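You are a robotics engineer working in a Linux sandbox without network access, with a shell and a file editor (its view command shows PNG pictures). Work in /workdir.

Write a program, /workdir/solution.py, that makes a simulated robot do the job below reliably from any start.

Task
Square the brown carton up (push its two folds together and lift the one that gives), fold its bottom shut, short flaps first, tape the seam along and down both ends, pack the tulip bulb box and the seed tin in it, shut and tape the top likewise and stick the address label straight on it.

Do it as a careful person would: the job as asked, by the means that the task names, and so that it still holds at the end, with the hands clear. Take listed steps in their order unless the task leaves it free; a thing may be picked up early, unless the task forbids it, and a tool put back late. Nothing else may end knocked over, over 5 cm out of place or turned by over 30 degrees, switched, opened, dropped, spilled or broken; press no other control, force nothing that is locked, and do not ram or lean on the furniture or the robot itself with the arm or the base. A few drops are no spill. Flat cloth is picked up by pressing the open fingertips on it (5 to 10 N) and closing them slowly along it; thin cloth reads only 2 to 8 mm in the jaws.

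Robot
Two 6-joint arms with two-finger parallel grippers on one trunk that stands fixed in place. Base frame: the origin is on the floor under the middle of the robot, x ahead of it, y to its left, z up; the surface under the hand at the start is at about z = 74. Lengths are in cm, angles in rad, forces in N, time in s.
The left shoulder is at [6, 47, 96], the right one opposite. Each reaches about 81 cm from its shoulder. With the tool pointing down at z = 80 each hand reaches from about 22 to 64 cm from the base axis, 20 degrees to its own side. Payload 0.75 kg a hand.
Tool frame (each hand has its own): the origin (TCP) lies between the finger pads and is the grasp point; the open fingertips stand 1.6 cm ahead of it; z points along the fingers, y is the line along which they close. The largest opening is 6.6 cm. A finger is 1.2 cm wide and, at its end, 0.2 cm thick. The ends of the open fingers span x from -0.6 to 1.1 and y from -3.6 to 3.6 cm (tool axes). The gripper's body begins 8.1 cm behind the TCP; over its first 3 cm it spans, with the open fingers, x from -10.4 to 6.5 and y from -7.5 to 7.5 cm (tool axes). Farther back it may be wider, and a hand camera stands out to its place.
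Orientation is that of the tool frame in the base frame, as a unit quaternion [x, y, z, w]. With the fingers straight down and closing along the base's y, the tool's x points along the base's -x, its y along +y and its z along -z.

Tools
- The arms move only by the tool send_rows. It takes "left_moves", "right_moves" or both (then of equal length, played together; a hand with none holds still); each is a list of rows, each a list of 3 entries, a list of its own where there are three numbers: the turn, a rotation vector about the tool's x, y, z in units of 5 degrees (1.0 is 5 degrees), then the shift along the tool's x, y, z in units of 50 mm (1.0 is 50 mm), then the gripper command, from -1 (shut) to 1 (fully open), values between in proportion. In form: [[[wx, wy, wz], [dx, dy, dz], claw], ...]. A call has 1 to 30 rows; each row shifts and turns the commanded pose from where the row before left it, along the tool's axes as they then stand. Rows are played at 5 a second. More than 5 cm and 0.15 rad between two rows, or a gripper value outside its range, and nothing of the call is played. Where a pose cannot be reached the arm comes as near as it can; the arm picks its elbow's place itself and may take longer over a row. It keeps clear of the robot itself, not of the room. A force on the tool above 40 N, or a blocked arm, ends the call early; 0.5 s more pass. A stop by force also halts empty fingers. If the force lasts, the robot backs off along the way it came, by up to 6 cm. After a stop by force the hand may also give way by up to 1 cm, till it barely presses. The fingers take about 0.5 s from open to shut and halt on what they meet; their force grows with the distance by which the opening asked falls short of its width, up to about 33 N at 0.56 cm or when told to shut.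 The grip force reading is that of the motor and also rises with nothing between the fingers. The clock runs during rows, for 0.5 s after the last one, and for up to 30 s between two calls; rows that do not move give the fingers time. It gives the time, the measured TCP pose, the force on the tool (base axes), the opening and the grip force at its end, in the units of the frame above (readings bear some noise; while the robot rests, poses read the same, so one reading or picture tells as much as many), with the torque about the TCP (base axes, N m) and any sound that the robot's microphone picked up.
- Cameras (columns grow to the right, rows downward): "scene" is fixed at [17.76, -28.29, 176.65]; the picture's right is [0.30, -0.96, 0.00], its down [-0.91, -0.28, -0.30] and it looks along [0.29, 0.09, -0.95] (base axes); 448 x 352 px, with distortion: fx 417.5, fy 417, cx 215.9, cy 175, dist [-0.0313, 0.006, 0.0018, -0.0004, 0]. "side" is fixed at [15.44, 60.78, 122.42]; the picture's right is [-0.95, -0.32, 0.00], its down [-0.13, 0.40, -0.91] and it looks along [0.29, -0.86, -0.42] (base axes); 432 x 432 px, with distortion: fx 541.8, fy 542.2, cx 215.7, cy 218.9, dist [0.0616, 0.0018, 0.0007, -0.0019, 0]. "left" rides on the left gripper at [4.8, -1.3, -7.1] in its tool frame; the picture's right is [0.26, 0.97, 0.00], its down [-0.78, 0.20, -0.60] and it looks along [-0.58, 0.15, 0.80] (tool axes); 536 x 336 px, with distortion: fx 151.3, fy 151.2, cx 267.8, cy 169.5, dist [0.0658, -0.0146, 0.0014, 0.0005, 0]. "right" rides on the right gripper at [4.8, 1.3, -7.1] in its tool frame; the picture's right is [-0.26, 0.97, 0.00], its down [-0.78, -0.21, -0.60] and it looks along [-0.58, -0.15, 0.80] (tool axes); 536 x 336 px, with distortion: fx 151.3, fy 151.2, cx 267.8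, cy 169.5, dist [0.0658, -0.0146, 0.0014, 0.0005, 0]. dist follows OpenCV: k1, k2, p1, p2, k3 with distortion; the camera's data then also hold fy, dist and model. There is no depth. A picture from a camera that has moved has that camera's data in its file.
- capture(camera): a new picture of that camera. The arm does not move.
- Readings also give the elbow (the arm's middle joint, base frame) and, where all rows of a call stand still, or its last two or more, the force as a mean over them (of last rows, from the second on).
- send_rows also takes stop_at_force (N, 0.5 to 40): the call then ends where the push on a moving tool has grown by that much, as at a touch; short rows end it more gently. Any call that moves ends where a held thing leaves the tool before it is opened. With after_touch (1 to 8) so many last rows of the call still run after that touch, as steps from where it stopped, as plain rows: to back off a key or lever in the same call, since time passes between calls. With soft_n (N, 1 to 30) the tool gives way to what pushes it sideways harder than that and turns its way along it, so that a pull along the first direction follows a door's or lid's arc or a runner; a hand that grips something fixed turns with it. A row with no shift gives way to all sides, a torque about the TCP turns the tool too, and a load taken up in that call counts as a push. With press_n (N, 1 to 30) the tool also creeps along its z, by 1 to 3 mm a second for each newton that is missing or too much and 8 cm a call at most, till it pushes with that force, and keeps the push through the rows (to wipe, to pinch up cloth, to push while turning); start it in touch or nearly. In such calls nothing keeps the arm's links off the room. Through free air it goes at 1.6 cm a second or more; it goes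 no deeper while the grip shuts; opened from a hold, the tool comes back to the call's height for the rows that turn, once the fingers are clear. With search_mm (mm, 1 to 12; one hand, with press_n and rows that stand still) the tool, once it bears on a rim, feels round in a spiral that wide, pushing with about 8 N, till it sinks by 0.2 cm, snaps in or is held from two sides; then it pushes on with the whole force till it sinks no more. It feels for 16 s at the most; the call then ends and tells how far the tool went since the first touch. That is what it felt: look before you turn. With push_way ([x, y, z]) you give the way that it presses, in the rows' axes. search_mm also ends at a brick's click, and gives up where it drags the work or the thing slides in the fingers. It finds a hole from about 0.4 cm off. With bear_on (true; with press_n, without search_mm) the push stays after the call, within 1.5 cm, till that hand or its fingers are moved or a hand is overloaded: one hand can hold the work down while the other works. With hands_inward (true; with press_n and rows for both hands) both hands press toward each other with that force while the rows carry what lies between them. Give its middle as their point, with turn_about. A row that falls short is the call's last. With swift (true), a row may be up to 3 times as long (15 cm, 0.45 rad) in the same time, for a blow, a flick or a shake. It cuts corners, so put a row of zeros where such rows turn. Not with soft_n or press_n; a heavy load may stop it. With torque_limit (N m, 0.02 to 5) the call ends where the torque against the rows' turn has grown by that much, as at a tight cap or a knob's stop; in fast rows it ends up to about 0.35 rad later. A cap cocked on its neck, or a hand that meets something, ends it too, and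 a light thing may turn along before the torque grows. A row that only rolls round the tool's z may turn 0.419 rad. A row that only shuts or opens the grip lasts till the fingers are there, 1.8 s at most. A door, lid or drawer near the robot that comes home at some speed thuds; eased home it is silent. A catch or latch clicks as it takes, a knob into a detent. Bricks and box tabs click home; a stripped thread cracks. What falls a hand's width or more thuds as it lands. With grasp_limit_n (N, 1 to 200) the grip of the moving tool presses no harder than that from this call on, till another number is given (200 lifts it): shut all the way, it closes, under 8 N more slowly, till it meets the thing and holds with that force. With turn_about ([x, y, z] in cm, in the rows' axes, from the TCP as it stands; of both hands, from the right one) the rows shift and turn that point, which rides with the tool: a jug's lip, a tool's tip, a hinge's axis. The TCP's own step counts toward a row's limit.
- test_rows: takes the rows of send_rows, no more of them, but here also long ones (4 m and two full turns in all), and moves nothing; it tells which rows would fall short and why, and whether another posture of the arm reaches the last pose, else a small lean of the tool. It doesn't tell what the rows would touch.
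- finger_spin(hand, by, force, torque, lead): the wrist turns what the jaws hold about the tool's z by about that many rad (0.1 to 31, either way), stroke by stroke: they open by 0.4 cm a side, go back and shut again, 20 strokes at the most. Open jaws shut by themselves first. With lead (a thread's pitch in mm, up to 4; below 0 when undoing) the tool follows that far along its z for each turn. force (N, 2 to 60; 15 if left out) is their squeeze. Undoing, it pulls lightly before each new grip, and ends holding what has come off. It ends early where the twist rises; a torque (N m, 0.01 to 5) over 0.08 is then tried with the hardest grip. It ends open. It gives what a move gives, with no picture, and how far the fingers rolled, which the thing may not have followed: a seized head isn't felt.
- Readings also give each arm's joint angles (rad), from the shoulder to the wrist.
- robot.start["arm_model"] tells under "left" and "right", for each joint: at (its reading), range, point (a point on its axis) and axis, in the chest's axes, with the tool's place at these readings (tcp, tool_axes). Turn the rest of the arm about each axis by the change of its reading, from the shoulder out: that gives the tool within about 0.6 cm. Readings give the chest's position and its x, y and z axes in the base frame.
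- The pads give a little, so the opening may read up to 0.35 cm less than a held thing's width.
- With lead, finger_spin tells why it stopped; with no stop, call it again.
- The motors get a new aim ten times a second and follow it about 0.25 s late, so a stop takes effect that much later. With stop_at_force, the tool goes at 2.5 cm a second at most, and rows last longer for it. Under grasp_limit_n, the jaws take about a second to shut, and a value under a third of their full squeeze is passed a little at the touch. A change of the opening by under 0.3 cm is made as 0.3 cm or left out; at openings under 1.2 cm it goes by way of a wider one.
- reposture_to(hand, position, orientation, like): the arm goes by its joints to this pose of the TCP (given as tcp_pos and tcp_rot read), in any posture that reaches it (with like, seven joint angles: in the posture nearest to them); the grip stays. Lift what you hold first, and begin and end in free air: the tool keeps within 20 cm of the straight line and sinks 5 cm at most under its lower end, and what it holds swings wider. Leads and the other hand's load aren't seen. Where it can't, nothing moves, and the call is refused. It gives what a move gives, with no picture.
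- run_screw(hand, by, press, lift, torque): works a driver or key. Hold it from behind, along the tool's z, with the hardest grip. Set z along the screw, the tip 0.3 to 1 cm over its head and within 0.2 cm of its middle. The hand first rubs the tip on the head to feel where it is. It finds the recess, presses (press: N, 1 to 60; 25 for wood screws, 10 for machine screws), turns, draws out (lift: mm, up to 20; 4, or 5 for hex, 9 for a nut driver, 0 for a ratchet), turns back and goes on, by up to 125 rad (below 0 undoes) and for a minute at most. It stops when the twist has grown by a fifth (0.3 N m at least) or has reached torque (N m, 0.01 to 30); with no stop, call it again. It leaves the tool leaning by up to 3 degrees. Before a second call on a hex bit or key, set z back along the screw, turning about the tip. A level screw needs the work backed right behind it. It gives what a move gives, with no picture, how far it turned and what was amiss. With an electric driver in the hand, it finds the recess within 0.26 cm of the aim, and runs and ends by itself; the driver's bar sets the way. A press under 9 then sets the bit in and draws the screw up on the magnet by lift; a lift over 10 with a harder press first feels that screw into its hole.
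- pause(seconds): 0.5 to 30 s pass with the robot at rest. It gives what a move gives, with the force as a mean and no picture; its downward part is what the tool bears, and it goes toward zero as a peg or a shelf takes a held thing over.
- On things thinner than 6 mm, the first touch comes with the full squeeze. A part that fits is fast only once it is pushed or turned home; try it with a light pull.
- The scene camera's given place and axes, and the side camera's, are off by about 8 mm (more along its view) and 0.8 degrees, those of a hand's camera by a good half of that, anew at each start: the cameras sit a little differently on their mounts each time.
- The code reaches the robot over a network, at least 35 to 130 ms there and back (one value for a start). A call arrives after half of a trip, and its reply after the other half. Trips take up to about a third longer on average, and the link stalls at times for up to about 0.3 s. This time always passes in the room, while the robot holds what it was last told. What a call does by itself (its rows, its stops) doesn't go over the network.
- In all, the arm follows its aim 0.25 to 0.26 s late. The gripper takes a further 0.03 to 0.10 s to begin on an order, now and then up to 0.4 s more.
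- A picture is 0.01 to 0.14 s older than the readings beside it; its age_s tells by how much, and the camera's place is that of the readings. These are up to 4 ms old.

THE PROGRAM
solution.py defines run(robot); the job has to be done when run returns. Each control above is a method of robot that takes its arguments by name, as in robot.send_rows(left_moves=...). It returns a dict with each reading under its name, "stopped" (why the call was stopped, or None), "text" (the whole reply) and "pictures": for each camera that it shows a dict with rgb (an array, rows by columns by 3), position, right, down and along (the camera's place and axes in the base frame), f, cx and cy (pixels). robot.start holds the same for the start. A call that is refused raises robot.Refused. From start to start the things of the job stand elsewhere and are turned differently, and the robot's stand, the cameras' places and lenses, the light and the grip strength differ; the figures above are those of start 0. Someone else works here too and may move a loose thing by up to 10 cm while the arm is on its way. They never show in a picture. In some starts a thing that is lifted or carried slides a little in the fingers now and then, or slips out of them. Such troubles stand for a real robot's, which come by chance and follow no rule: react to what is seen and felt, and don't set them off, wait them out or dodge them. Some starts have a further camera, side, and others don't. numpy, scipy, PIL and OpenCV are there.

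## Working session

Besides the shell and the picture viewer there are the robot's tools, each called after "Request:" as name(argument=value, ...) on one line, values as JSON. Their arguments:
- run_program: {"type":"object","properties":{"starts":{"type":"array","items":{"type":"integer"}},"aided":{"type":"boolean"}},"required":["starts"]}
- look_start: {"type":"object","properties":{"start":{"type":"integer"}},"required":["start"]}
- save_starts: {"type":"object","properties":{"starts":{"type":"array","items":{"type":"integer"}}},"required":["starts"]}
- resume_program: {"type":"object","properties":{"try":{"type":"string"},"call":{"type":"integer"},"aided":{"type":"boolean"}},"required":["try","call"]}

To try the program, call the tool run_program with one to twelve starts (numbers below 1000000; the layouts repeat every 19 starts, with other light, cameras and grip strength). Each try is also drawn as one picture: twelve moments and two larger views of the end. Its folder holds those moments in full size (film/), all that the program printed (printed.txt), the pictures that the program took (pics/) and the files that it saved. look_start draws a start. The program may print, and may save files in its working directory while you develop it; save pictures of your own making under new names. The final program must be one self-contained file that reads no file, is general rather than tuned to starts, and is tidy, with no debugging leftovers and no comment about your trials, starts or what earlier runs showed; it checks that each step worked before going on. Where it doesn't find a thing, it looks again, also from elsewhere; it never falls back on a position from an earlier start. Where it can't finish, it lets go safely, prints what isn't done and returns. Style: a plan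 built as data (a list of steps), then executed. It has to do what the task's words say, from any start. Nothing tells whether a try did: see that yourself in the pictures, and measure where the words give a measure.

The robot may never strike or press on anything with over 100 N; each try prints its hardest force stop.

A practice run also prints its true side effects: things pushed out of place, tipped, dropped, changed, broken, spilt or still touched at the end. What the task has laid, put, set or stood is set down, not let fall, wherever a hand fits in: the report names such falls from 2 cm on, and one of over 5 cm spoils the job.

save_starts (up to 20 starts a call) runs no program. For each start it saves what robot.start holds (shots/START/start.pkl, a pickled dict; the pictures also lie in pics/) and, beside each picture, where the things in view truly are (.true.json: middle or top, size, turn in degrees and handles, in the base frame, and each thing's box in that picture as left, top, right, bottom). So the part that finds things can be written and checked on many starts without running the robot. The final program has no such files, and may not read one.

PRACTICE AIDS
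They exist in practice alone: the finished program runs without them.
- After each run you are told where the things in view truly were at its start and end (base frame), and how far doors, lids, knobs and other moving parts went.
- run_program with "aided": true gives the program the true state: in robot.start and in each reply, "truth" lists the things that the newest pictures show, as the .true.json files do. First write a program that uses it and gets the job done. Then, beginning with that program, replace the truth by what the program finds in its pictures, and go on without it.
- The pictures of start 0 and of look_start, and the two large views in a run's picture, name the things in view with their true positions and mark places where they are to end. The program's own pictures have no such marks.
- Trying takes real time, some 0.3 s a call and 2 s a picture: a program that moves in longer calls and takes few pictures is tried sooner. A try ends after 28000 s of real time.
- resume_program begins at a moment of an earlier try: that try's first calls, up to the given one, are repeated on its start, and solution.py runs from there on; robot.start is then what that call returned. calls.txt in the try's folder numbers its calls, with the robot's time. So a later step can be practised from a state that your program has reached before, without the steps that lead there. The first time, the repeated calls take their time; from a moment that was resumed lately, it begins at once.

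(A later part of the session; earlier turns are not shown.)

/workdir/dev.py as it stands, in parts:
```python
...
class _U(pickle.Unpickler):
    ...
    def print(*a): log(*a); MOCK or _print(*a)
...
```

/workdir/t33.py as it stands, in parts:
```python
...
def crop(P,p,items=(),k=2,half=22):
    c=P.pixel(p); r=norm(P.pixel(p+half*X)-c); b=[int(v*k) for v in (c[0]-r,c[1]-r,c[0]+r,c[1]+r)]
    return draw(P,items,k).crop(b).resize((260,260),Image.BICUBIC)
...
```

Request:
run_program(starts=[133,134,138,147,149,154,146,136,141,144,145,151])

```text
start 133: the program ran to its end; ended at 1142 s after 683 calls; force stops 0; side effects: none; picture: runs/127_start133/film.png
truly, at the start (base frame, cm): brown carton middle [43.0, -22.6, 74.2], turned -95.0 degrees; tulip bulb box middle [40.0, 0.0, 77.5], turned 1.0 degrees; brown carton inside top [38.6, -22.2, 81.8], turned -95.0 degrees; seed tin middle [44.1, 11.4, 77.7], turned -57.0 degrees; address label middle [60.1, -1.1, 81.5], turned -90.0 degrees; brown carton back wall middle [41.8, -37.5, 75.1], turned to 178.0 degrees (shut 90.0, open 0.0); brown carton right wall middle [41.6, -40.5, 74.4], turned to 2.0 degrees (shut 90.0, open 0.0); brown carton back top flap middle [50.7, -38.2, 75.1], turned to 0.0 degrees (shut 90.0, open 0.0); brown carton back bottom flap middle [32.9, -36.8, 75.1], turned to 0.0 degrees (shut 90.0, open 0.0); brown carton right top flap middle [50.0, -41.2, 74.4], turned to -0.0 degrees (shut 90.0, open 0.0); brown carton right bottom flap middle [33.1, -39.8, 74.4], turned to -0.0 degrees (shut 90.0, open 0.0); brown carton left wall middle [43.3, -19.6, 74.8], turned to 2.0 degrees (shut 90.0, open 0.0); brown carton left bottom flap middle [34.8, -18.9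, 74.8], turned to 0.0 degrees (shut 90.0, open 0.0); brown carton front top flap middle [51.9, -23.3, 74.2], turned to 0.0 degrees (shut 90.0, open 0.0); brown carton front bottom flap middle [34.2, -21.8, 74.2], turned to 0.0 degrees (shut 90.0, open 0.0); brown carton left top flap middle [51.7, -20.3, 74.8], turned to 0.0 degrees (shut 90.0, open 0.0)
truly, at the end (base frame, cm): brown carton middle [50.5, -16.8, 79.2], turned -65.0 degrees; tulip bulb box middle [43.5, -19.9, 77.9], turned 24.0 degrees; brown carton inside top [43.5, -20.0, 74.8], turned -65.0 degrees; seed tin middle [42.3, -14.1, 78.5], turned 54.0 degrees; address label middle [46.9, -18.5, 84.5], turned -156.0 degrees
truly, parts that move: brown carton back wall turns from 90 (shut) to 0 (open) degrees: 178 at the start, 45 to 178 on the way, 91.1 at the end; brown carton right wall turns from 90 (shut) to 0 (open) degrees: 2 at the start, 2 to 135 on the way, 88.9 at the end; brown carton back top flap turns from 90 (shut) to 0 (open) degrees: 0 at the start, -3 to 90.3 on the way, 90.2 at the end; brown carton back bottom flap turns from 90 (shut) to 0 (open) degrees: 0 at the start, -6.1 to 90.5 on the way, 90 at the end; brown carton right top flap turns from 90 (shut) to 0 (open) degrees: -0 at the start, -0 to 131.5 on the way, 89.9 at the end; brown carton right bottom flap turns from 90 (shut) to 0 (open) degrees: -0 at the start, -0 to 136.4 on the way, 89.7 at the end; brown carton left wall turns from 90 (shut) to 0 (open) degrees: 2 at the start, 2 to 135 on the way, 88.9 at the end; brown carton left bottom flap turns from 90 (shut) to 0 (open) degrees: 0 at the start, 0 to 97 on the way, 89.7 at the end
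Trouble with 'stand the tulip bulb box out of the way': the tulip bulb box has been moved
The carton is packed, taped and labelled.

start 134: the program ran to its end; ended at 1075 s after 653 calls; force stops 0; side effects: none; picture: runs/127_start134/film.png
truly, at the start (base frame, cm): brown carton middle [45.0, -22.0, 74.2], turned -90.0 degrees; tulip bulb box middle [40.5, -3.3, 77.5], turned -2.0 degrees; brown carton inside top [40.5, -22.0, 81.8], turned -90.0 degrees; seed tin middle [47.4, 8.4, 77.7], turned -31.0 degrees; address label middle [59.0, 1.5, 81.5], turned -90.0 degrees; brown carton left bottom flap middle [36.5, -19.0, 74.8], turned to 0.0 degrees (shut 90.0, open 0.0); brown carton front bottom flap middle [36.1, -22.0, 74.2], turned to 0.0 degrees (shut 90.0, open 0.0); brown carton left wall middle [45.0, -19.0, 74.8], turned to 2.0 degrees (shut 90.0, open 0.0); brown carton back bottom flap middle [36.1, -37.0, 75.1], turned to 0.0 degrees (shut 90.0, open 0.0); brown carton back wall middle [45.0, -37.0, 75.1], turned to 178.0 degrees (shut 90.0, open 0.0); brown carton right bottom flap middle [36.5, -40.0, 74.4], turned to -0.0 degrees (shut 90.0, open 0.0); label feeder middle [61.6, 1.5, 77.7], turned -90.0 degrees; brown carton left top flap middle [53.5, -19.0, 74.8], turned to 0.0 degrees (shut 90.0, open 0.0); brown carton front top flap middle [53.9, -22.0, 74.2], turned to 0.0 degrees (shut 90.0, open 0.0); brown carton right wall middle [45.0, -40.0, 74.4], turned to 2.0 degrees (shut 90.0, open 0.0); brown carton back top flap middle [53.9, -37.0, 75.1], turned to 0.0 degrees (shut 90.0, open 0.0)
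truly, at the end (base frame, cm): brown carton middle [50.8, -14.1, 79.2], turned -62.0 degrees; tulip bulb box middle [44.1, -17.6, 78.0], turned 24.0 degrees; brown carton inside top [44.0, -17.7, 74.8], turned -62.0 degrees; seed tin middle [42.7, -11.8, 78.5], turned 87.0 degrees; address label middle [47.0, -16.1, 84.6], turned -153.0 degrees
truly, parts that move: brown carton left bottom flap turns from 90 (shut) to 0 (open) degrees: 0 at the start, 0 to 91.3 on the way, 89.7 at the end; brown carton front bottom flap turns from 90 (shut) to 0 (open) degrees: 0 at the start, 0 to 90.3 on the way, 90 at the end; brown carton left wall turns from 90 (shut) to 0 (open) degrees: 2 at the start, 2 to 135 on the way, 88.5 at the end; brown carton back bottom flap turns from 90 (shut) to 0 (open) degrees: 0 at the start, -6.3 to 90.3 on the way, 90 at the end; brown carton back wall turns from 90 (shut) to 0 (open) degrees: 178 at the start, 45 to 178 on the way, 91.5 at the end; brown carton right bottom flap turns from 90 (shut) to 0 (open) degrees: -0 at the start, -0 to 142.7 on the way, 89.7 at the end; brown carton left top flap turns from 90 (shut) to 0 (open) degrees: 0 at the start, -2 to 96.2 on the way, 89.9 at the end; brown carton front top flap turns from 90 (shut) to 0 (open) degrees: 0 at the start, -0.5 to 90.6 on the way, 90.2 at the end
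The carton is packed, taped and labelled.

start 138: the program ran to its end; ended at 1052 s after 642 calls; force stops 0; side effects: none; picture: runs/127_start138/film.png
truly, at the start (base frame, cm): brown carton middle [38.9, -20.7, 74.2], turned -83.0 degrees; tulip bulb box middle [37.7, 1.1, 77.5], turned -22.0 degrees; brown carton inside top [34.4, -21.3, 81.8], turned -83.0 degrees; seed tin middle [34.9, 12.7, 77.7], turned 31.0 degrees; address label middle [59.1, 3.6, 81.5], turned -65.0 degrees; brown carton back wall middle [40.6, -35.6, 75.1], turned to 178.0 degrees (shut 90.0, open 0.0); brown carton back bottom flap middle [31.8, -36.7, 75.1], turned to 0.0 degrees (shut 90.0, open 0.0); brown carton right wall middle [41.0, -38.6, 74.4], turned to 2.0 degrees (shut 90.0, open 0.0); brown carton right bottom flap middle [32.5, -39.6, 74.4], turned to -0.0 degrees (shut 90.0, open 0.0); brown carton front bottom flap middle [30.1, -21.8, 74.2], turned to 0.0 degrees (shut 90.0, open 0.0); brown carton back top flap middle [49.5, -34.6, 75.1], turned to 0.0 degrees (shut 90.0, open 0.0); brown carton left wall middle [38.5, -17.8, 74.8], turned to 2.0 degrees (shut 90.0, open 0.0); brown carton left bottom flap middle [30.1, -18.7, 74.8], turned to 0.0 degrees (shut 90.0, open 0.0); brown carton front top flap middle [47.7, -19.7, 74.2], turned to 0.0 degrees (shut 90.0, open 0.0); brown carton left top flap middle [47.0, -16.8, 74.8], turned to 0.0 degrees (shut 90.0, open 0.0); label feeder middle [61.5, 4.7, 77.7], turned -65.0 degrees
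truly, at the end (base frame, cm): brown carton middle [51.0, -15.4, 79.2], turned -65.0 degrees; tulip bulb box middle [43.6, -19.1, 77.8], turned 23.0 degrees; brown carton inside top [44.0, -18.7, 74.8], turned -65.0 degrees; seed tin middle [43.2, -13.0, 78.5], turned 134.0 degrees; address label middle [46.8, -16.9, 84.5], turned -155.0 degrees; red tape gun middle [42.7, -56.8, 76.9], turned 11.0 degrees
truly, parts that move: brown carton back wall turns from 90 (shut) to 0 (open) degrees: 178 at the start, 45 to 178 on the way, 91.5 at the end; brown carton back bottom flap turns from 90 (shut) to 0 (open) degrees: 0 at the start, -7.4 to 90.4 on the way, 90 at the end; brown carton right wall turns from 90 (shut) to 0 (open) degrees: 2 at the start, 2 to 135 on the way, 88.5 at the end; brown carton right bottom flap turns from 90 (shut) to 0 (open) degrees: -0 at the start, -0 to 132.8 on the way, 89.7 at the end; brown carton front bottom flap turns from 90 (shut) to 0 (open) degrees: 0 at the start, 0 to 90.3 on the way, 90 at the end; brown carton back top flap turns from 90 (shut) to 0 (open) degrees: 0 at the start, -0.4 to 90.3 on the way, 90.2 at the end; brown carton left wall turns from 90 (shut) to 0 (open) degrees: 2 at the start, 2 to 135 on the way, 88.5 at the end; brown carton left bottom flap turns from 90 (shut) to 0 (open) degrees: 0 at the start, 0 to 98.5 on the way, 89.7 at the end
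Trouble with 'stand the seed tin out of the way': the seed tin has been moved
The carton is packed, taped and labelled.

start 147: the program ran to its end; ended at 1114 s after 673 calls; force stops 0; side effects: none; picture: runs/127_start147/film.png
truly, at the start (base frame, cm): brown carton middle [37.4, -27.1, 74.2], turned -61.0 degrees; tulip bulb box middle [37.4, -5.8, 77.5], turned 174.0 degrees; brown carton inside top [33.5, -29.3, 81.8], turned -61.0 degrees; seed tin middle [35.1, 8.0, 77.7], turned -84.0 degrees; address label middle [53.0, -3.2, 81.5], turned -120.0 degrees; brown carton back bottom flap middle [36.8, -44.5, 75.1], turned to 0.0 degrees (shut 90.0, open 0.0); brown carton front bottom flap middle [29.6, -31.4, 74.2], turned to 0.0 degrees (shut 90.0, open 0.0); brown carton left bottom flap middle [28.5, -28.6, 74.8], turned to 0.0 degrees (shut 90.0, open 0.0); brown carton back wall middle [44.6, -40.3, 75.1], turned to 178.0 degrees (shut 90.0, open 0.0); brown carton right bottom flap middle [38.6, -47.0, 74.4], turned to -0.0 degrees (shut 90.0, open 0.0); brown carton left wall middle [35.9, -24.5, 74.8], turned to 2.0 degrees (shut 90.0, open 0.0); brown carton right wall middle [46.0, -42.9, 74.4], turned to 2.0 degrees (shut 90.0, open 0.0); brown carton left top flap middle [43.4, -20.4, 74.8], turned to 0.0 degrees (shut 90.0, open 0.0); label feeder middle [55.2, -4.5, 77.7], turned -120.0 degrees; brown carton back top flap middle [52.4, -36.0, 75.1], turned to 0.0 degrees (shut 90.0, open 0.0); brown carton front top flap middle [45.2, -22.9, 74.2], turned to 0.0 degrees (shut 90.0, open 0.0)
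truly, at the end (base frame, cm): brown carton middle [42.0, -8.3, 79.2], turned -68.0 degrees; tulip bulb box middle [34.8, -11.6, 78.0], turned -161.0 degrees; brown carton inside top [34.9, -11.2, 74.8], turned -68.0 degrees; seed tin middle [34.0, -5.4, 78.5], turned 76.0 degrees; address label middle [38.0, -9.9, 84.5], turned -157.0 degrees; red tape gun middle [40.9, -66.8, 76.9], turned 33.0 degrees
truly, parts that move: brown carton back bottom flap turns from 90 (shut) to 0 (open) degrees: 0 at the start, -11.5 to 90.4 on the way, 90 at the end; brown carton front bottom flap turns from 90 (shut) to 0 (open) degrees: 0 at the start, -0.3 to 90.3 on the way, 90 at the end; brown carton left bottom flap turns from 90 (shut) to 0 (open) degrees: 0 at the start, 0 to 96.8 on the way, 89.7 at the end; brown carton back wall turns from 90 (shut) to 0 (open) degrees: 178 at the start, 45 to 178 on the way, 91.7 at the end; brown carton right bottom flap turns from 90 (shut) to 0 (open) degrees: -0 at the start, -0 to 135.9 on the way, 89.7 at the end; brown carton left wall turns from 90 (shut) to 0 (open) degrees: 2 at the start, 2 to 135 on the way, 88.3 at the end; brown carton right wall turns from 90 (shut) to 0 (open) degrees: 2 at the start, 2 to 135 on the way, 88.3 at the end; brown carton left top flap turns from 90 (shut) to 0 (open) degrees: 0 at the start, -4.1 to 100.2 on the way, 90 at the end
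Trouble with 'slide the flat carton to where there is room': the flat carton did not come along
Trouble with 'slide the flat carton to where there is room': the flat carton did not come along
The carton is packed, taped and labelled.

start 149: the program ran to its end; ended at 786 s after 441 calls; force stops 0; side effects: none; picture: runs/127_start149/film.png
truly, at the start (base frame, cm): tulip bulb box middle [45.8, 0.5, 77.5], turned 91.0 degrees; brown carton inside top [40.5, -17.0, 81.8], turned -90.0 degrees; seed tin middle [51.2, 18.5, 77.7], turned 121.0 degrees; address label middle [59.0, 6.5, 81.5], turned -90.0 degrees; brown carton back bottom flap middle [36.1, -32.0, 75.1], turned to 0.0 degrees (shut 90.0, open 0.0); brown carton front bottom flap middle [36.1, -17.0, 74.2], turned to 0.0 degrees (shut 90.0, open 0.0); brown carton left bottom flap middle [36.5, -14.0, 74.8], turned to 0.0 degrees (shut 90.0, open 0.0); brown carton right bottom flap middle [36.5, -35.0, 74.4], turned to -0.0 degrees (shut 90.0, open 0.0); brown carton back wall middle [45.0, -32.0, 75.1], turned to 178.0 degrees (shut 90.0, open 0.0); brown carton left wall middle [45.0, -14.0, 74.8], turned to 2.0 degrees (shut 90.0, open 0.0); brown carton right wall middle [45.0, -35.0, 74.4], turned to 2.0 degrees (shut 90.0, open 0.0); brown carton back top flap middle [53.9, -32.0, 75.1], turned to 0.0 degrees (shut 90.0, open 0.0); brown carton left top flap middle [53.5, -14.0, 74.8], turned to 0.0 degrees (shut 90.0, open 0.0); brown carton front top flap middle [53.9, -17.0, 74.2], turned to 0.0 degrees (shut 90.0, open 0.0); brown carton right top flap middle [53.5, -35.0, 74.4], turned to -0.0 degrees (shut 90.0, open 0.0); red tape gun middle [48.9, -55.1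, 76.9], turned 10.0 degrees
truly, at the end (base frame, cm): brown carton middle [30.8, -15.8, 86.6], turned -59.0 degrees; tulip bulb box middle [42.1, 24.0, 77.5], turned 88.0 degrees; brown carton inside top [37.4, -11.8, 91.1], turned -59.0 degrees; seed tin middle [51.2, 18.5, 77.7], turned 121.0 degrees; address label middle [59.0, 6.5, 81.5], turned -90.0 degrees
truly, parts that move: brown carton back bottom flap turns from 90 (shut) to 0 (open) degrees: 0 at the start, -7.3 to 90.3 on the way, 90.3 at the end; brown carton front bottom flap turns from 90 (shut) to 0 (open) degrees: 0 at the start, 0 to 90.3 on the way, 90.2 at the end; brown carton left bottom flap turns from 90 (shut) to 0 (open) degrees: 0 at the start, 0 to 107.4 on the way, 90 at the end; brown carton right bottom flap turns from 90 (shut) to 0 (open) degrees: -0 at the start, -0 to 130.7 on the way, 90 at the end; brown carton back wall turns from 90 (shut) to 0 (open) degrees: 178 at the start, 45 to 178 on the way, 92.6 at the end; brown carton left wall turns from 90 (shut) to 0 (open) degrees: 2 at the start, 2 to 135 on the way, 87.4 at the end; brown carton right wall turns from 90 (shut) to 0 (open) degrees: 2 at the start, 2 to 135 on the way, 87.4 at the end; brown carton back top flap turns from 90 (shut) to 0 (open) degrees: 0 at the start, -1.3 to 4.4 on the way, 1.5 at the end
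Trouble with 'stand the tulip bulb box out of the way': the tulip bulb box has been moved
Trouble with 'put the tape gun back': stopped in row 5 (right hand): the held thing left the tool; the commanded pose is now the measured one
Trouble with 'put the tape gun back': the tape gun stands on edge
Trouble with 'put the tape gun back': the tape gun stands on edge
Trouble with 'put the tape gun back': the right hand cannot work at [ 69. -34.  94.]
Trouble with 'put the tape gun back': the right hand cannot work at [ 69. -34.  94.]
Trouble with 'put the tape gun back': the right hand cannot work at [ 69. -34.  94.]
Not done: put the tape gun back; turn the carton over; pack the tulip bulb box; pack the seed tin; slide the carton to where both arms reach it; fold the top's short flaps; fold the top's far long flap; fold the top's near long flap; take the tape gun again; tape the top; put the tape gun back again; make room at the label feeder; peel the label off the feeder; stick the label on

start 154: the program ran to its end; ended at 1136 s after 695 calls; force stops 0; side effects: none; picture: runs/127_start154/film.png
truly, at the start (base frame, cm): brown carton middle [38.5, -20.2, 74.2], turned -79.0 degrees; tulip bulb box middle [35.2, -0.4, 77.5], turned 172.0 degrees; brown carton inside top [34.1, -21.0, 81.8], turned -79.0 degrees; seed tin middle [40.1, 13.6, 77.7], turned 23.0 degrees; address label middle [47.0, 0.7, 81.5], turned -97.0 degrees; brown carton back wall middle [41.3, -34.9, 75.1], turned to 178.0 degrees (shut 90.0, open 0.0); brown carton right wall middle [41.8, -37.9, 74.4], turned to 2.0 degrees (shut 90.0, open 0.0); brown carton back top flap middle [50.0, -33.3, 75.1], turned to 0.0 degrees (shut 90.0, open 0.0); brown carton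 back bottom flap middle [32.5, -36.6, 75.1], turned to 0.0 degrees (shut 90.0, open 0.0); brown carton right bottom flap middle [33.5, -39.5, 74.4], turned to -0.0 degrees (shut 90.0, open 0.0); red tape gun middle [39.4, -52.8, 76.9], turned -2.0 degrees; brown carton front top flap middle [47.2, -18.6, 74.2], turned to 0.0 degrees (shut 90.0, open 0.0); brown carton left wall middle [38.0, -17.2, 74.8], turned to 2.0 degrees (shut 90.0, open 0.0); brown carton left top flap middle [46.3, -15.7, 74.8], turned to 0.0 degrees (shut 90.0, open 0.0); brown carton front bottom flap middle [29.8, -21.8, 74.2], turned to 0.0 degrees (shut 90.0, open 0.0); brown carton left bottom flap middle [29.6, -18.8, 74.8], turned to 0.0 degrees (shut 90.0, open 0.0)
truly, at the end (base frame, cm): tulip bulb box middle [31.4, -12.7, 78.0], turned -168.0 degrees; brown carton inside top [32.0, -12.7, 74.8], turned -75.0 degrees; seed tin middle [31.9, -6.7, 78.5], turned 124.0 degrees; address label middle [35.2, -11.8, 84.5], turned -164.0 degrees; red tape gun middle [39.6, -52.8, 76.9], turned 0.0 degrees
truly, parts that move: brown carton back wall turns from 90 (shut) to 0 (open) degrees: 178 at the start, 45 to 178 on the way, 91.4 at the end; brown carton right wall turns from 90 (shut) to 0 (open) degrees: 2 at the start, 2 to 135 on the way, 88.6 at the end; brown carton back top flap turns from 90 (shut) to 0 (open) degrees: 0 at the start, -1.4 to 90.3 on the way, 90.2 at the end; brown carton back bottom flap turns from 90 (shut) to 0 (open) degrees: 0 at the start, -11.4 to 90.3 on the way, 90 at the end; brown carton right bottom flap turns from 90 (shut) to 0 (open) degrees: -0 at the start, -0 to 127.9 on the way, 89.7 at the end; brown carton front top flap turns from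 90 (shut) to 0 (open) degrees: 0 at the start, -0.8 to 90.4 on the way, 90.3 at the end; brown carton left wall turns from 90 (shut) to 0 (open) degrees: 2 at the start, 2 to 135 on the way, 88.6 at the end; brown carton left top flap turns from 90 (shut) to 0 (open) degrees: 0 at the start, -2.3 to 93.9 on the way, 90 at the end
Trouble with 'slide the flat carton to where there is room': the flat carton did not come along
Trouble with 'push the folds together and lift one': the fold did not give
The carton is packed, taped and labelled.

start 146: the program ran to its end; ended at 1100 s after 670 calls; force stops 0; side effects: none; picture: runs/127_start146/film.png
truly, at the start (base frame, cm): brown carton middle [30.0, -22.0, 74.2], turned -90.0 degrees; tulip bulb box middle [24.3, -0.1, 77.5], turned -107.0 degrees; brown carton inside top [25.5, -22.0, 81.8], turned -90.0 degrees; seed tin middle [35.9, 10.0, 77.7], turned -171.0 degrees; address label middle [44.0, 1.5, 81.5], turned -90.0 degrees; label feeder middle [46.6, 1.5, 77.7], turned -90.0 degrees; brown carton back wall middle [30.0, -37.0, 75.1], turned to 178.0 degrees (shut 90.0, open 0.0); brown carton back top flap middle [38.9, -37.0, 75.1], turned to 0.0 degrees (shut 90.0, open 0.0); brown carton right wall middle [30.0, -40.0, 74.4], turned to 2.0 degrees (shut 90.0, open 0.0); brown carton right top flap middle [38.5, -40.0, 74.4], turned to -0.0 degrees (shut 90.0, open 0.0); brown carton back bottom flap middle [21.1, -37.0, 75.1], turned to 0.0 degrees (shut 90.0, open 0.0); brown carton left top flap middle [38.5, -19.0, 74.8], turned to 0.0 degrees (shut 90.0, open 0.0); brown carton left wall middle [30.0, -19.0, 74.8], turned to 2.0 degrees (shut 90.0, open 0.0);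 brown carton right bottom flap middle [21.5, -40.0, 74.4], turned to -0.0 degrees (shut 90.0, open 0.0); brown carton front top flap middle [38.9, -22.0, 74.2], turned to 0.0 degrees (shut 90.0, open 0.0); brown carton left bottom flap middle [21.5, -19.0, 74.8], turned to 0.0 degrees (shut 90.0, open 0.0)
truly, at the end (base frame, cm): brown carton middle [38.3, -11.8, 79.2], turned -81.0 degrees; tulip bulb box middle [30.9, -13.2, 77.8], turned 6.0 degrees; brown carton inside top [30.7, -13.1, 74.8], turned -81.0 degrees; seed tin middle [31.1, -7.5, 78.5], turned -75.0 degrees; address label middle [33.9, -12.6, 84.5], turned -169.0 degrees; red tape gun middle [33.5, -60.1, 76.9], turned 9.0 degrees
truly, parts that move: brown carton back wall turns from 90 (shut) to 0 (open) degrees: 178 at the start, 45 to 178 on the way, 91 at the end; brown carton back top flap turns from 90 (shut) to 0 (open) degrees: 0 at the start, -1.8 to 90.3 on the way, 90.2 at the end; brown carton right wall turns from 90 (shut) to 0 (open) degrees: 2 at the start, 2 to 135 on the way, 89 at the end; brown carton right top flap turns from 90 (shut) to 0 (open) degrees: -0 at the start, -0 to 133.1 on the way, 90 at the end; brown carton back bottom flap turns from 90 (shut) to 0 (open) degrees: 0 at the start, -15.9 to 90.6 on the way, 90 at the end; brown carton left top flap turns from 90 (shut) to 0 (open) degrees: 0 at the start, -1.8 to 96.5 on the way, 90 at the end; brown carton left wall turns from 90 (shut) to 0 (open) degrees: 2 at the start, 2 to 135 on the way, 89 at the end; brown carton right bottom flap turns from 90 (shut) to 0 (open) degrees: -0 at the start, -0 to 133.7 on the way, 89.7 at the end
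Trouble with 'slide the flat carton to where there is room': the flat carton did not come along
The carton is packed, taped and labelled.

start 136: the program ran to its end; ended at 1049 s after 633 calls; force stops 0; side effects: none; picture: runs/127_start136/film.png
truly, at the start (base frame, cm): tulip bulb box middle [36.4, 3.7, 77.5], turned 53.0 degrees; brown carton inside top [44.4, -15.0, 81.8], turned -101.0 degrees; seed tin middle [31.9, 22.2, 77.7], turned -168.0 degrees; address label middle [52.2, 4.2, 81.5], turned -99.0 degrees; brown carton left bottom flap middle [41.0, -11.3, 74.8], turned to 0.0 degrees (shut 90.0, open 0.0); brown carton front bottom flap middle [40.0, -14.1, 74.2], turned to 0.0 degrees (shut 90.0, open 0.0); brown carton back bottom flap middle [37.1, -28.8, 75.1], turned to 0.0 degrees (shut 90.0, open 0.0); brown carton left wall middle [49.3, -12.9, 74.8], turned to 2.0 degrees (shut 90.0, open 0.0); brown carton back wall middle [45.8, -30.6, 75.1], turned to 178.0 degrees (shut 90.0, open 0.0); brown carton right bottom flap middle [36.9, -31.9, 74.4], turned to -0.0 degrees (shut 90.0, open 0.0); brown carton right wall middle [45.2, -33.5, 74.4], turned to 2.0 degrees (shut 90.0, open 0.0); brown carton left top flap middle [57.7, -14.6, 74.8], turned to 0.0 degrees (shut 90.0, open 0.0); brown carton front top flap middle [57.5, -17.6, 74.2], turned to 0.0 degrees (shut 90.0, open 0.0); brown carton back top flap middle [54.5, -32.3, 75.1], turned to 0.0 degrees (shut 90.0, open 0.0); label feeder middle [54.7, 3.8, 77.7], turned -99.0 degrees; red tape gun middle [43.9, -51.2, 76.9], turned 16.0 degrees
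truly, at the end (base frame, cm): brown carton middle [45.6, -7.1, 79.2], turned -62.0 degrees; tulip bulb box middle [39.3, -10.5, 77.8], turned 26.0 degrees; brown carton inside top [38.8, -10.7, 74.8], turned -62.0 degrees; seed tin middle [37.5, -4.6, 78.5], turned -55.0 degrees; address label middle [41.6, -9.4, 84.5], turned -153.0 degrees; red tape gun middle [44.3, -51.2, 76.9], turned 18.0 degrees
truly, parts that move: brown carton left bottom flap turns from 90 (shut) to 0 (open) degrees: 0 at the start, 0 to 96.9 on the way, 89.7 at the end; brown carton front bottom flap turns from 90 (shut) to 0 (open) degrees: 0 at the start, 0 to 90.3 on the way, 90 at the end; brown carton back bottom flap turns from 90 (shut) to 0 (open) degrees: 0 at the start, -7.2 to 90.6 on the way, 90 at the end; brown carton left wall turns from 90 (shut) to 0 (open) degrees: 2 at the start, 2 to 135 on the way, 88.7 at the end; brown carton back wall turns from 90 (shut) to 0 (open) degrees: 178 at the start, 45 to 178 on the way, 91.3 at the end; brown carton right bottom flap turns from 90 (shut) to 0 (open) degrees: -0 at the start, -0 to 138.2 on the way, 89.7 at the end; brown carton right wall turns from 90 (shut) to 0 (open) degrees: 2 at the start, 2 to 135 on the way, 88.7 at the end; brown carton left top flap turns from 90 (shut) to 0 (open) degrees: 0 at the start, -2.5 to 97.9 on the way, 89.9 at the end
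The carton is packed, taped and labelled.

start 141: the program ran to its end; ended at 1058 s after 618 calls; force stops 0; side effects: none; picture: runs/127_start141/film.png
truly, at the start (base frame, cm): brown carton middle [38.8, -20.0, 74.2], turned -81.0 degrees; tulip bulb box middle [27.4, 3.6, 77.5], turned -33.0 degrees; brown carton inside top [34.4, -20.7, 81.8], turned -81.0 degrees; seed tin middle [31.5, 17.3, 77.7], turned -39.0 degrees; address label middle [48.3, 6.1, 81.5], turned -85.0 degrees; brown carton left bottom flap middle [30.0, -18.3, 74.8], turned to 0.0 degrees (shut 90.0, open 0.0); brown carton front bottom flap middle [30.1, -21.4, 74.2], turned to 0.0 degrees (shut 90.0, open 0.0); brown carton left wall middle [38.4, -17.1, 74.8], turned to 2.0 degrees (shut 90.0, open 0.0); brown carton back bottom flap middle [32.3, -36.2, 75.1], turned to 0.0 degrees (shut 90.0, open 0.0); brown carton back wall middle [41.1, -34.9, 75.1], turned to 178.0 degrees (shut 90.0, open 0.0); brown carton left top flap middle [46.8, -15.8, 74.8], turned to 0.0 degrees (shut 90.0, open 0.0); label feeder middle [50.9, 6.3, 77.7], turned -85.0 degrees; brown carton front top flap middle [47.6, -18.7, 74.2], turned to 0.0 degrees (shut 90.0, open 0.0); brown carton back top flap middle [49.9, -33.5, 75.1], turned to 0.0 degrees (shut 90.0, open 0.0); red tape gun middle [37.5, -54.9, 76.9], turned -2.0 degrees
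truly, at the end (base frame, cm): brown carton middle [43.6, -8.5, 79.2], turned -63.0 degrees; tulip bulb box middle [36.9, -12.0, 77.8], turned 25.0 degrees; seed tin middle [35.7, -6.6, 78.5], turned 73.0 degrees; address label middle [39.9, -10.3, 84.5], turned -153.0 degrees; red tape gun middle [37.6, -55.1, 76.9], turned 1.0 degrees
truly, parts that move: brown carton left bottom flap turns from 90 (shut) to 0 (open) degrees: 0 at the start, 0 to 96.8 on the way, 89.7 at the end; brown carton front bottom flap turns from 90 (shut) to 0 (open) degrees: 0 at the start, 0 to 90.3 on the way, 90 at the end; brown carton left wall turns from 90 (shut) to 0 (open) degrees: 2 at the start, 2 to 135 on the way, 88.6 at the end; brown carton back bottom flap turns from 90 (shut) to 0 (open) degrees: 0 at the start, -6.8 to 90.6 on the way, 90 at the end; brown carton back wall turns from 90 (shut) to 0 (open) degrees: 178 at the start, 45 to 178 on the way, 91.4 at the end; brown carton left top flap turns from 90 (shut) to 0 (open) degrees: 0 at the start, -1.6 to 95.8 on the way, 90 at the end; brown carton front top flap turns from 90 (shut) to 0 (open) degrees: 0 at the start, 0 to 90.5 on the way, 90.3 at the end; brown carton back top flap turns from 90 (shut) to 0 (open) degrees: 0 at the start, -0.3 to 90.3 on the way, 90.2 at the end
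The carton is packed, taped and labelled.

start 144: the program ran to its end; ended at 1105 s after 645 calls; force stops 0; side effects: none; picture: runs/127_start144/film.png
truly, at the start (base frame, cm): brown carton middle [35.0, -27.0, 74.2], turned -90.0 degrees; tulip bulb box middle [38.7, -7.2, 77.5], turned -97.0 degrees; brown carton inside top [30.5, -27.0, 81.8], turned -90.0 degrees; seed tin middle [28.4, -9.9, 77.7], turned 46.0 degrees; address label middle [49.0, -3.5, 81.5], turned -90.0 degrees; brown carton back wall middle [35.0, -42.0, 75.1], turned to 178.0 degrees (shut 90.0, open 0.0); brown carton right wall middle [35.0, -45.0, 74.4], turned to 2.0 degrees (shut 90.0, open 0.0); brown carton back bottom flap middle [26.1, -42.0, 75.1], turned to 0.0 degrees (shut 90.0, open 0.0); brown carton right bottom flap middle [26.5, -45.0, 74.4], turned to -0.0 degrees (shut 90.0, open 0.0); brown carton left bottom flap middle [26.5, -24.0, 74.8], turned to 0.0 degrees (shut 90.0, open 0.0); brown carton back top flap middle [43.9, -42.0, 75.1], turned to 0.0 degrees (shut 90.0, open 0.0); brown carton right top flap middle [43.5, -45.0, 74.4], turned to -0.0 degrees (shut 90.0, open 0.0); brown carton left wall middle [35.0, -24.0, 74.8], turned to 2.0 degrees (shut 90.0, open 0.0); label feeder middle [51.6, -3.5, 77.7], turned -90.0 degrees; brown carton front bottom flap middle [26.1, -27.0, 74.2], turned to 0.0 degrees (shut 90.0, open 0.0); red tape gun middle [38.9, -65.1, 76.9], turned 10.0 degrees
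truly, at the end (base frame, cm): tulip bulb box middle [37.1, -20.7, 77.8], turned 12.0 degrees; brown carton inside top [36.2, -20.7, 74.8], turned -76.0 degrees; seed tin middle [36.5, -15.0, 78.5], turned 145.0 degrees; address label middle [39.4, -19.9, 84.5], turned -165.0 degrees; red tape gun middle [38.8, -65.0, 76.9], turned 12.0 degrees; brown carton right top flap middle [37.8, -27.6, 83.9], turned to 89.9 degrees (shut 90.0, open 0.0)
truly, parts that move: brown carton back wall turns from 90 (shut) to 0 (open) degrees: 178 at the start, 45 to 178 on the way, 91.9 at the end; brown carton right wall turns from 90 (shut) to 0 (open) degrees: 2 at the start, 2 to 135 on the way, 88.1 at the end; brown carton back bottom flap turns from 90 (shut) to 0 (open) degrees: 0 at the start, -10.9 to 90.5 on the way, 90 at the end; brown carton right bottom flap turns from 90 (shut) to 0 (open) degrees: -0 at the start, -0 to 135.2 on the way, 89.7 at the end; brown carton left bottom flap turns from 90 (shut) to 0 (open) degrees: 0 at the start, 0 to 96.8 on the way, 89.7 at the end; brown carton back top flap turns from 90 (shut) to 0 (open) degrees: 0 at the start, -0.6 to 90.3 on the way, 90.2 at the end; brown carton right top flap turns from 90 (shut) to 0 (open) degrees: -0 at the start, -0 to 130.4 on the way, 89.9 at the end; brown carton left wall turns from 90 (shut) to 0 (open) degrees: 2 at the start, 2 to 135 on the way, 88.1 at the end
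The carton is packed, taped and labelled.

start 145: the program ran to its end; ended at 685 s after 398 calls; force stops 0; side effects: none; picture: runs/127_start145/film.png
truly, at the start (base frame, cm): tulip bulb box middle [26.7, 6.6, 77.5], turned -68.0 degrees; brown carton inside top [41.6, -5.1, 81.8], turned -100.0 degrees; seed tin middle [24.9, 21.4, 77.7], turned -17.0 degrees; address label middle [45.7, 14.2, 81.5], turned -67.0 degrees; label feeder middle [48.0, 15.3, 77.7], turned -67.0 degrees; brown carton back bottom flap middle [34.6, -19.2, 75.1], turned to 0.0 degrees (shut 90.0, open 0.0); brown carton front bottom flap middle [37.2, -4.4, 74.2], turned to 0.0 degrees (shut 90.0, open 0.0); brown carton left bottom flap middle [38.1, -1.5, 74.8], turned to 0.0 degrees (shut 90.0, open 0.0); brown carton right bottom flap middle [34.5, -22.2, 74.4], turned to -0.0 degrees (shut 90.0, open 0.0); brown carton back wall middle [43.4, -20.7, 75.1], turned to 178.0 degrees (shut 90.0, open 0.0); brown carton left wall middle [46.5, -2.9, 74.8], turned to 2.0 degrees (shut 90.0, open 0.0); brown carton right wall middle [42.9, -23.7, 74.4], turned to 2.0 degrees (shut 90.0, open 0.0); brown carton back top flap middle [52.1, -22.2, 75.1], turned to 0.0 degrees (shut 90.0, open 0.0); brown carton front top flap middle [54.7, -7.4, 74.2], turned to 0.0 degrees (shut 90.0, open 0.0); brown carton left top flap middle [54.8, -4.4, 74.8], turned to 0.0 degrees (shut 90.0, open 0.0); brown carton right top flap middle [51.3, -25.1, 74.4], turned to -0.0 degrees (shut 90.0, open 0.0)
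truly, at the end (base frame, cm): brown carton middle [31.2, -15.7, 86.6], turned -61.0 degrees; tulip bulb box middle [39.2, 29.2, 77.5], turned -9.0 degrees; brown carton inside top [37.9, -12.0, 91.1], turned -61.0 degrees; seed tin middle [24.4, 27.7, 77.7], turned -18.0 degrees; address label middle [45.7, 14.2, 81.5], turned -67.0 degrees; red tape gun middle [42.8, -58.4, 76.9], turned 19.0 degrees
truly, parts that move: brown carton back bottom flap turns from 90 (shut) to 0 (open) degrees: 0 at the start, -11.1 to 71.2 on the way, 35.1 at the end; brown carton front bottom flap turns from 90 (shut) to 0 (open) degrees: 0 at the start, -0.5 to 0 on the way, -0.5 at the end; brown carton left bottom flap turns from 90 (shut) to 0 (open) degrees: 0 at the start, 0 to 98.2 on the way, 81.8 at the end; brown carton right bottom flap turns from 90 (shut) to 0 (open) degrees: -0 at the start, -0 to 143 on the way, 89.7 at the end; brown carton back wall turns from 90 (shut) to 0 (open) degrees: 178 at the start, 45 to 178 on the way, 92.6 at the end; brown carton left wall turns from 90 (shut) to 0 (open) degrees: 2 at the start, 2 to 135 on the way, 87.4 at the end; brown carton right wall turns from 90 (shut) to 0 (open) degrees: 2 at the start, 2 to 135 on the way, 87.4 at the end; brown carton back top flap turns from 90 (shut) to 0 (open) degrees: 0 at the start, -0.1 to 2.1 on the way, 1.1 at the end
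Trouble with 'fold the bottom's far long flap': the far flap did not fold
Trouble with 'fold the bottom's far long flap': the far flap did not fold
Trouble with 'fold the bottom's far long flap': the far flap did not fold
Trouble with 'fold the bottom's far long flap': the far flap did not fold
Not done: fold the bottom's far long flap; fold the bottom's near long flap; take the tape gun; tape the bottom; put the tape gun back; turn the carton over; pack the tulip bulb box; pack the seed tin; slide the carton to where both arms reach it; fold the top's short flaps; fold the top's far long flap; fold the top's near long flap; take the tape gun again; tape the top; put the tape gun back again; make room at the label feeder; peel the label off the feeder; stick the label on

start 151: the program ran to its end; ended at 1037 s after 627 calls; force stops 0; side effects: none; picture: runs/127_start151/film.png
truly, at the start (base frame, cm): brown carton middle [45.6, -13.8, 74.2], turned -91.0 degrees; tulip bulb box middle [32.2, 11.3, 77.5], turned 59.0 degrees; brown carton inside top [41.2, -13.7, 81.8], turned -91.0 degrees; seed tin middle [40.0, 24.0, 77.7], turned -132.0 degrees; address label middle [56.7, 6.3, 81.5], turned -70.0 degrees; brown carton left bottom flap middle [37.2, -10.6, 74.8], turned to 0.0 degrees (shut 90.0, open 0.0); brown carton front bottom flap middle [36.7, -13.6, 74.2], turned to 0.0 degrees (shut 90.0, open 0.0); brown carton back bottom flap middle [36.4, -28.6, 75.1], turned to 0.0 degrees (shut 90.0, open 0.0); brown carton left wall middle [45.7, -10.8, 74.8], turned to 2.0 degrees (shut 90.0, open 0.0); brown carton right bottom flap middle [36.8, -31.6, 74.4], turned to -0.0 degrees (shut 90.0, open 0.0); brown carton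 back wall middle [45.3, -28.8, 75.1], turned to 178.0 degrees (shut 90.0, open 0.0); brown carton left top flap middle [54.2, -11.0, 74.8], turned to 0.0 degrees (shut 90.0, open 0.0); brown carton front top flap middle [54.5, -14.0, 74.2], turned to 0.0 degrees (shut 90.0, open 0.0)
truly, at the end (base frame, cm): brown carton middle [48.8, -12.6, 79.2], turned -73.0 degrees; tulip bulb box middle [42.0, -14.9, 78.0], turned 13.0 degrees; brown carton inside top [41.4, -14.9, 74.8], turned -73.0 degrees; seed tin middle [41.1, -8.9, 78.5], turned -30.0 degrees; address label middle [45.0, -13.7, 84.5], turned -161.0 degrees
truly, parts that move: brown carton left bottom flap turns from 90 (shut) to 0 (open) degrees: 0 at the start, 0 to 97.6 on the way, 89.7 at the end; brown carton front bottom flap turns from 90 (shut) to 0 (open) degrees: 0 at the start, 0 to 90.3 on the way, 90 at the end; brown carton back bottom flap turns from 90 (shut) to 0 (open) degrees: 0 at the start, -6.2 to 90.4 on the way, 90 at the end; brown carton left wall turns from 90 (shut) to 0 (open) degrees: 2 at the start, 2 to 135 on the way, 88.9 at the end; brown carton right bottom flap turns from 90 (shut) to 0 (open) degrees: -0 at the start, -0 to 131.8 on the way, 89.7 at the end; brown carton back wall turns from 90 (shut) to 0 (open) degrees: 178 at the start, 45 to 178 on the way, 91.1 at the end; brown carton left top flap turns from 90 (shut) to 0 (open) degrees: 0 at the start, -2.1 to 96.9 on the way, 89.9 at the end; brown carton front top flap turns from 90 (shut) to 0 (open) degrees: 0 at the start, 0 to 90.4 on the way, 90.3 at the end
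The carton is packed, taped and labelled.
```

```bash
cd /workdir; ls runs/127_start133/film; python3 -c "
from PIL import Image
import glob
print(Image.open(sorted(glob.glob('runs/127_start133/film/*'))[-1]).size)
ims=[Image.open(f'runs/127_start{n}/film.png').crop((0,600,1280,1000)).resize((960,300)) for n in (133,134,138,147,154,146,136,141,144,151)]
S=Image.new('RGB',(1920,1500))
for i,m in enumerate(ims): S.paste(m,(960*(i%2),300*(i//2)))
S.save('v/a.png')"
```

```text
00_0s.png
01_48s.png
02_139s.png
03_201s.png
04_344s.png
05_478s.png
06_573s.png
07_675s.png
08_896s.png
09_942s.png
10_1101s.png
11_1142s.png
(640, 400)
```

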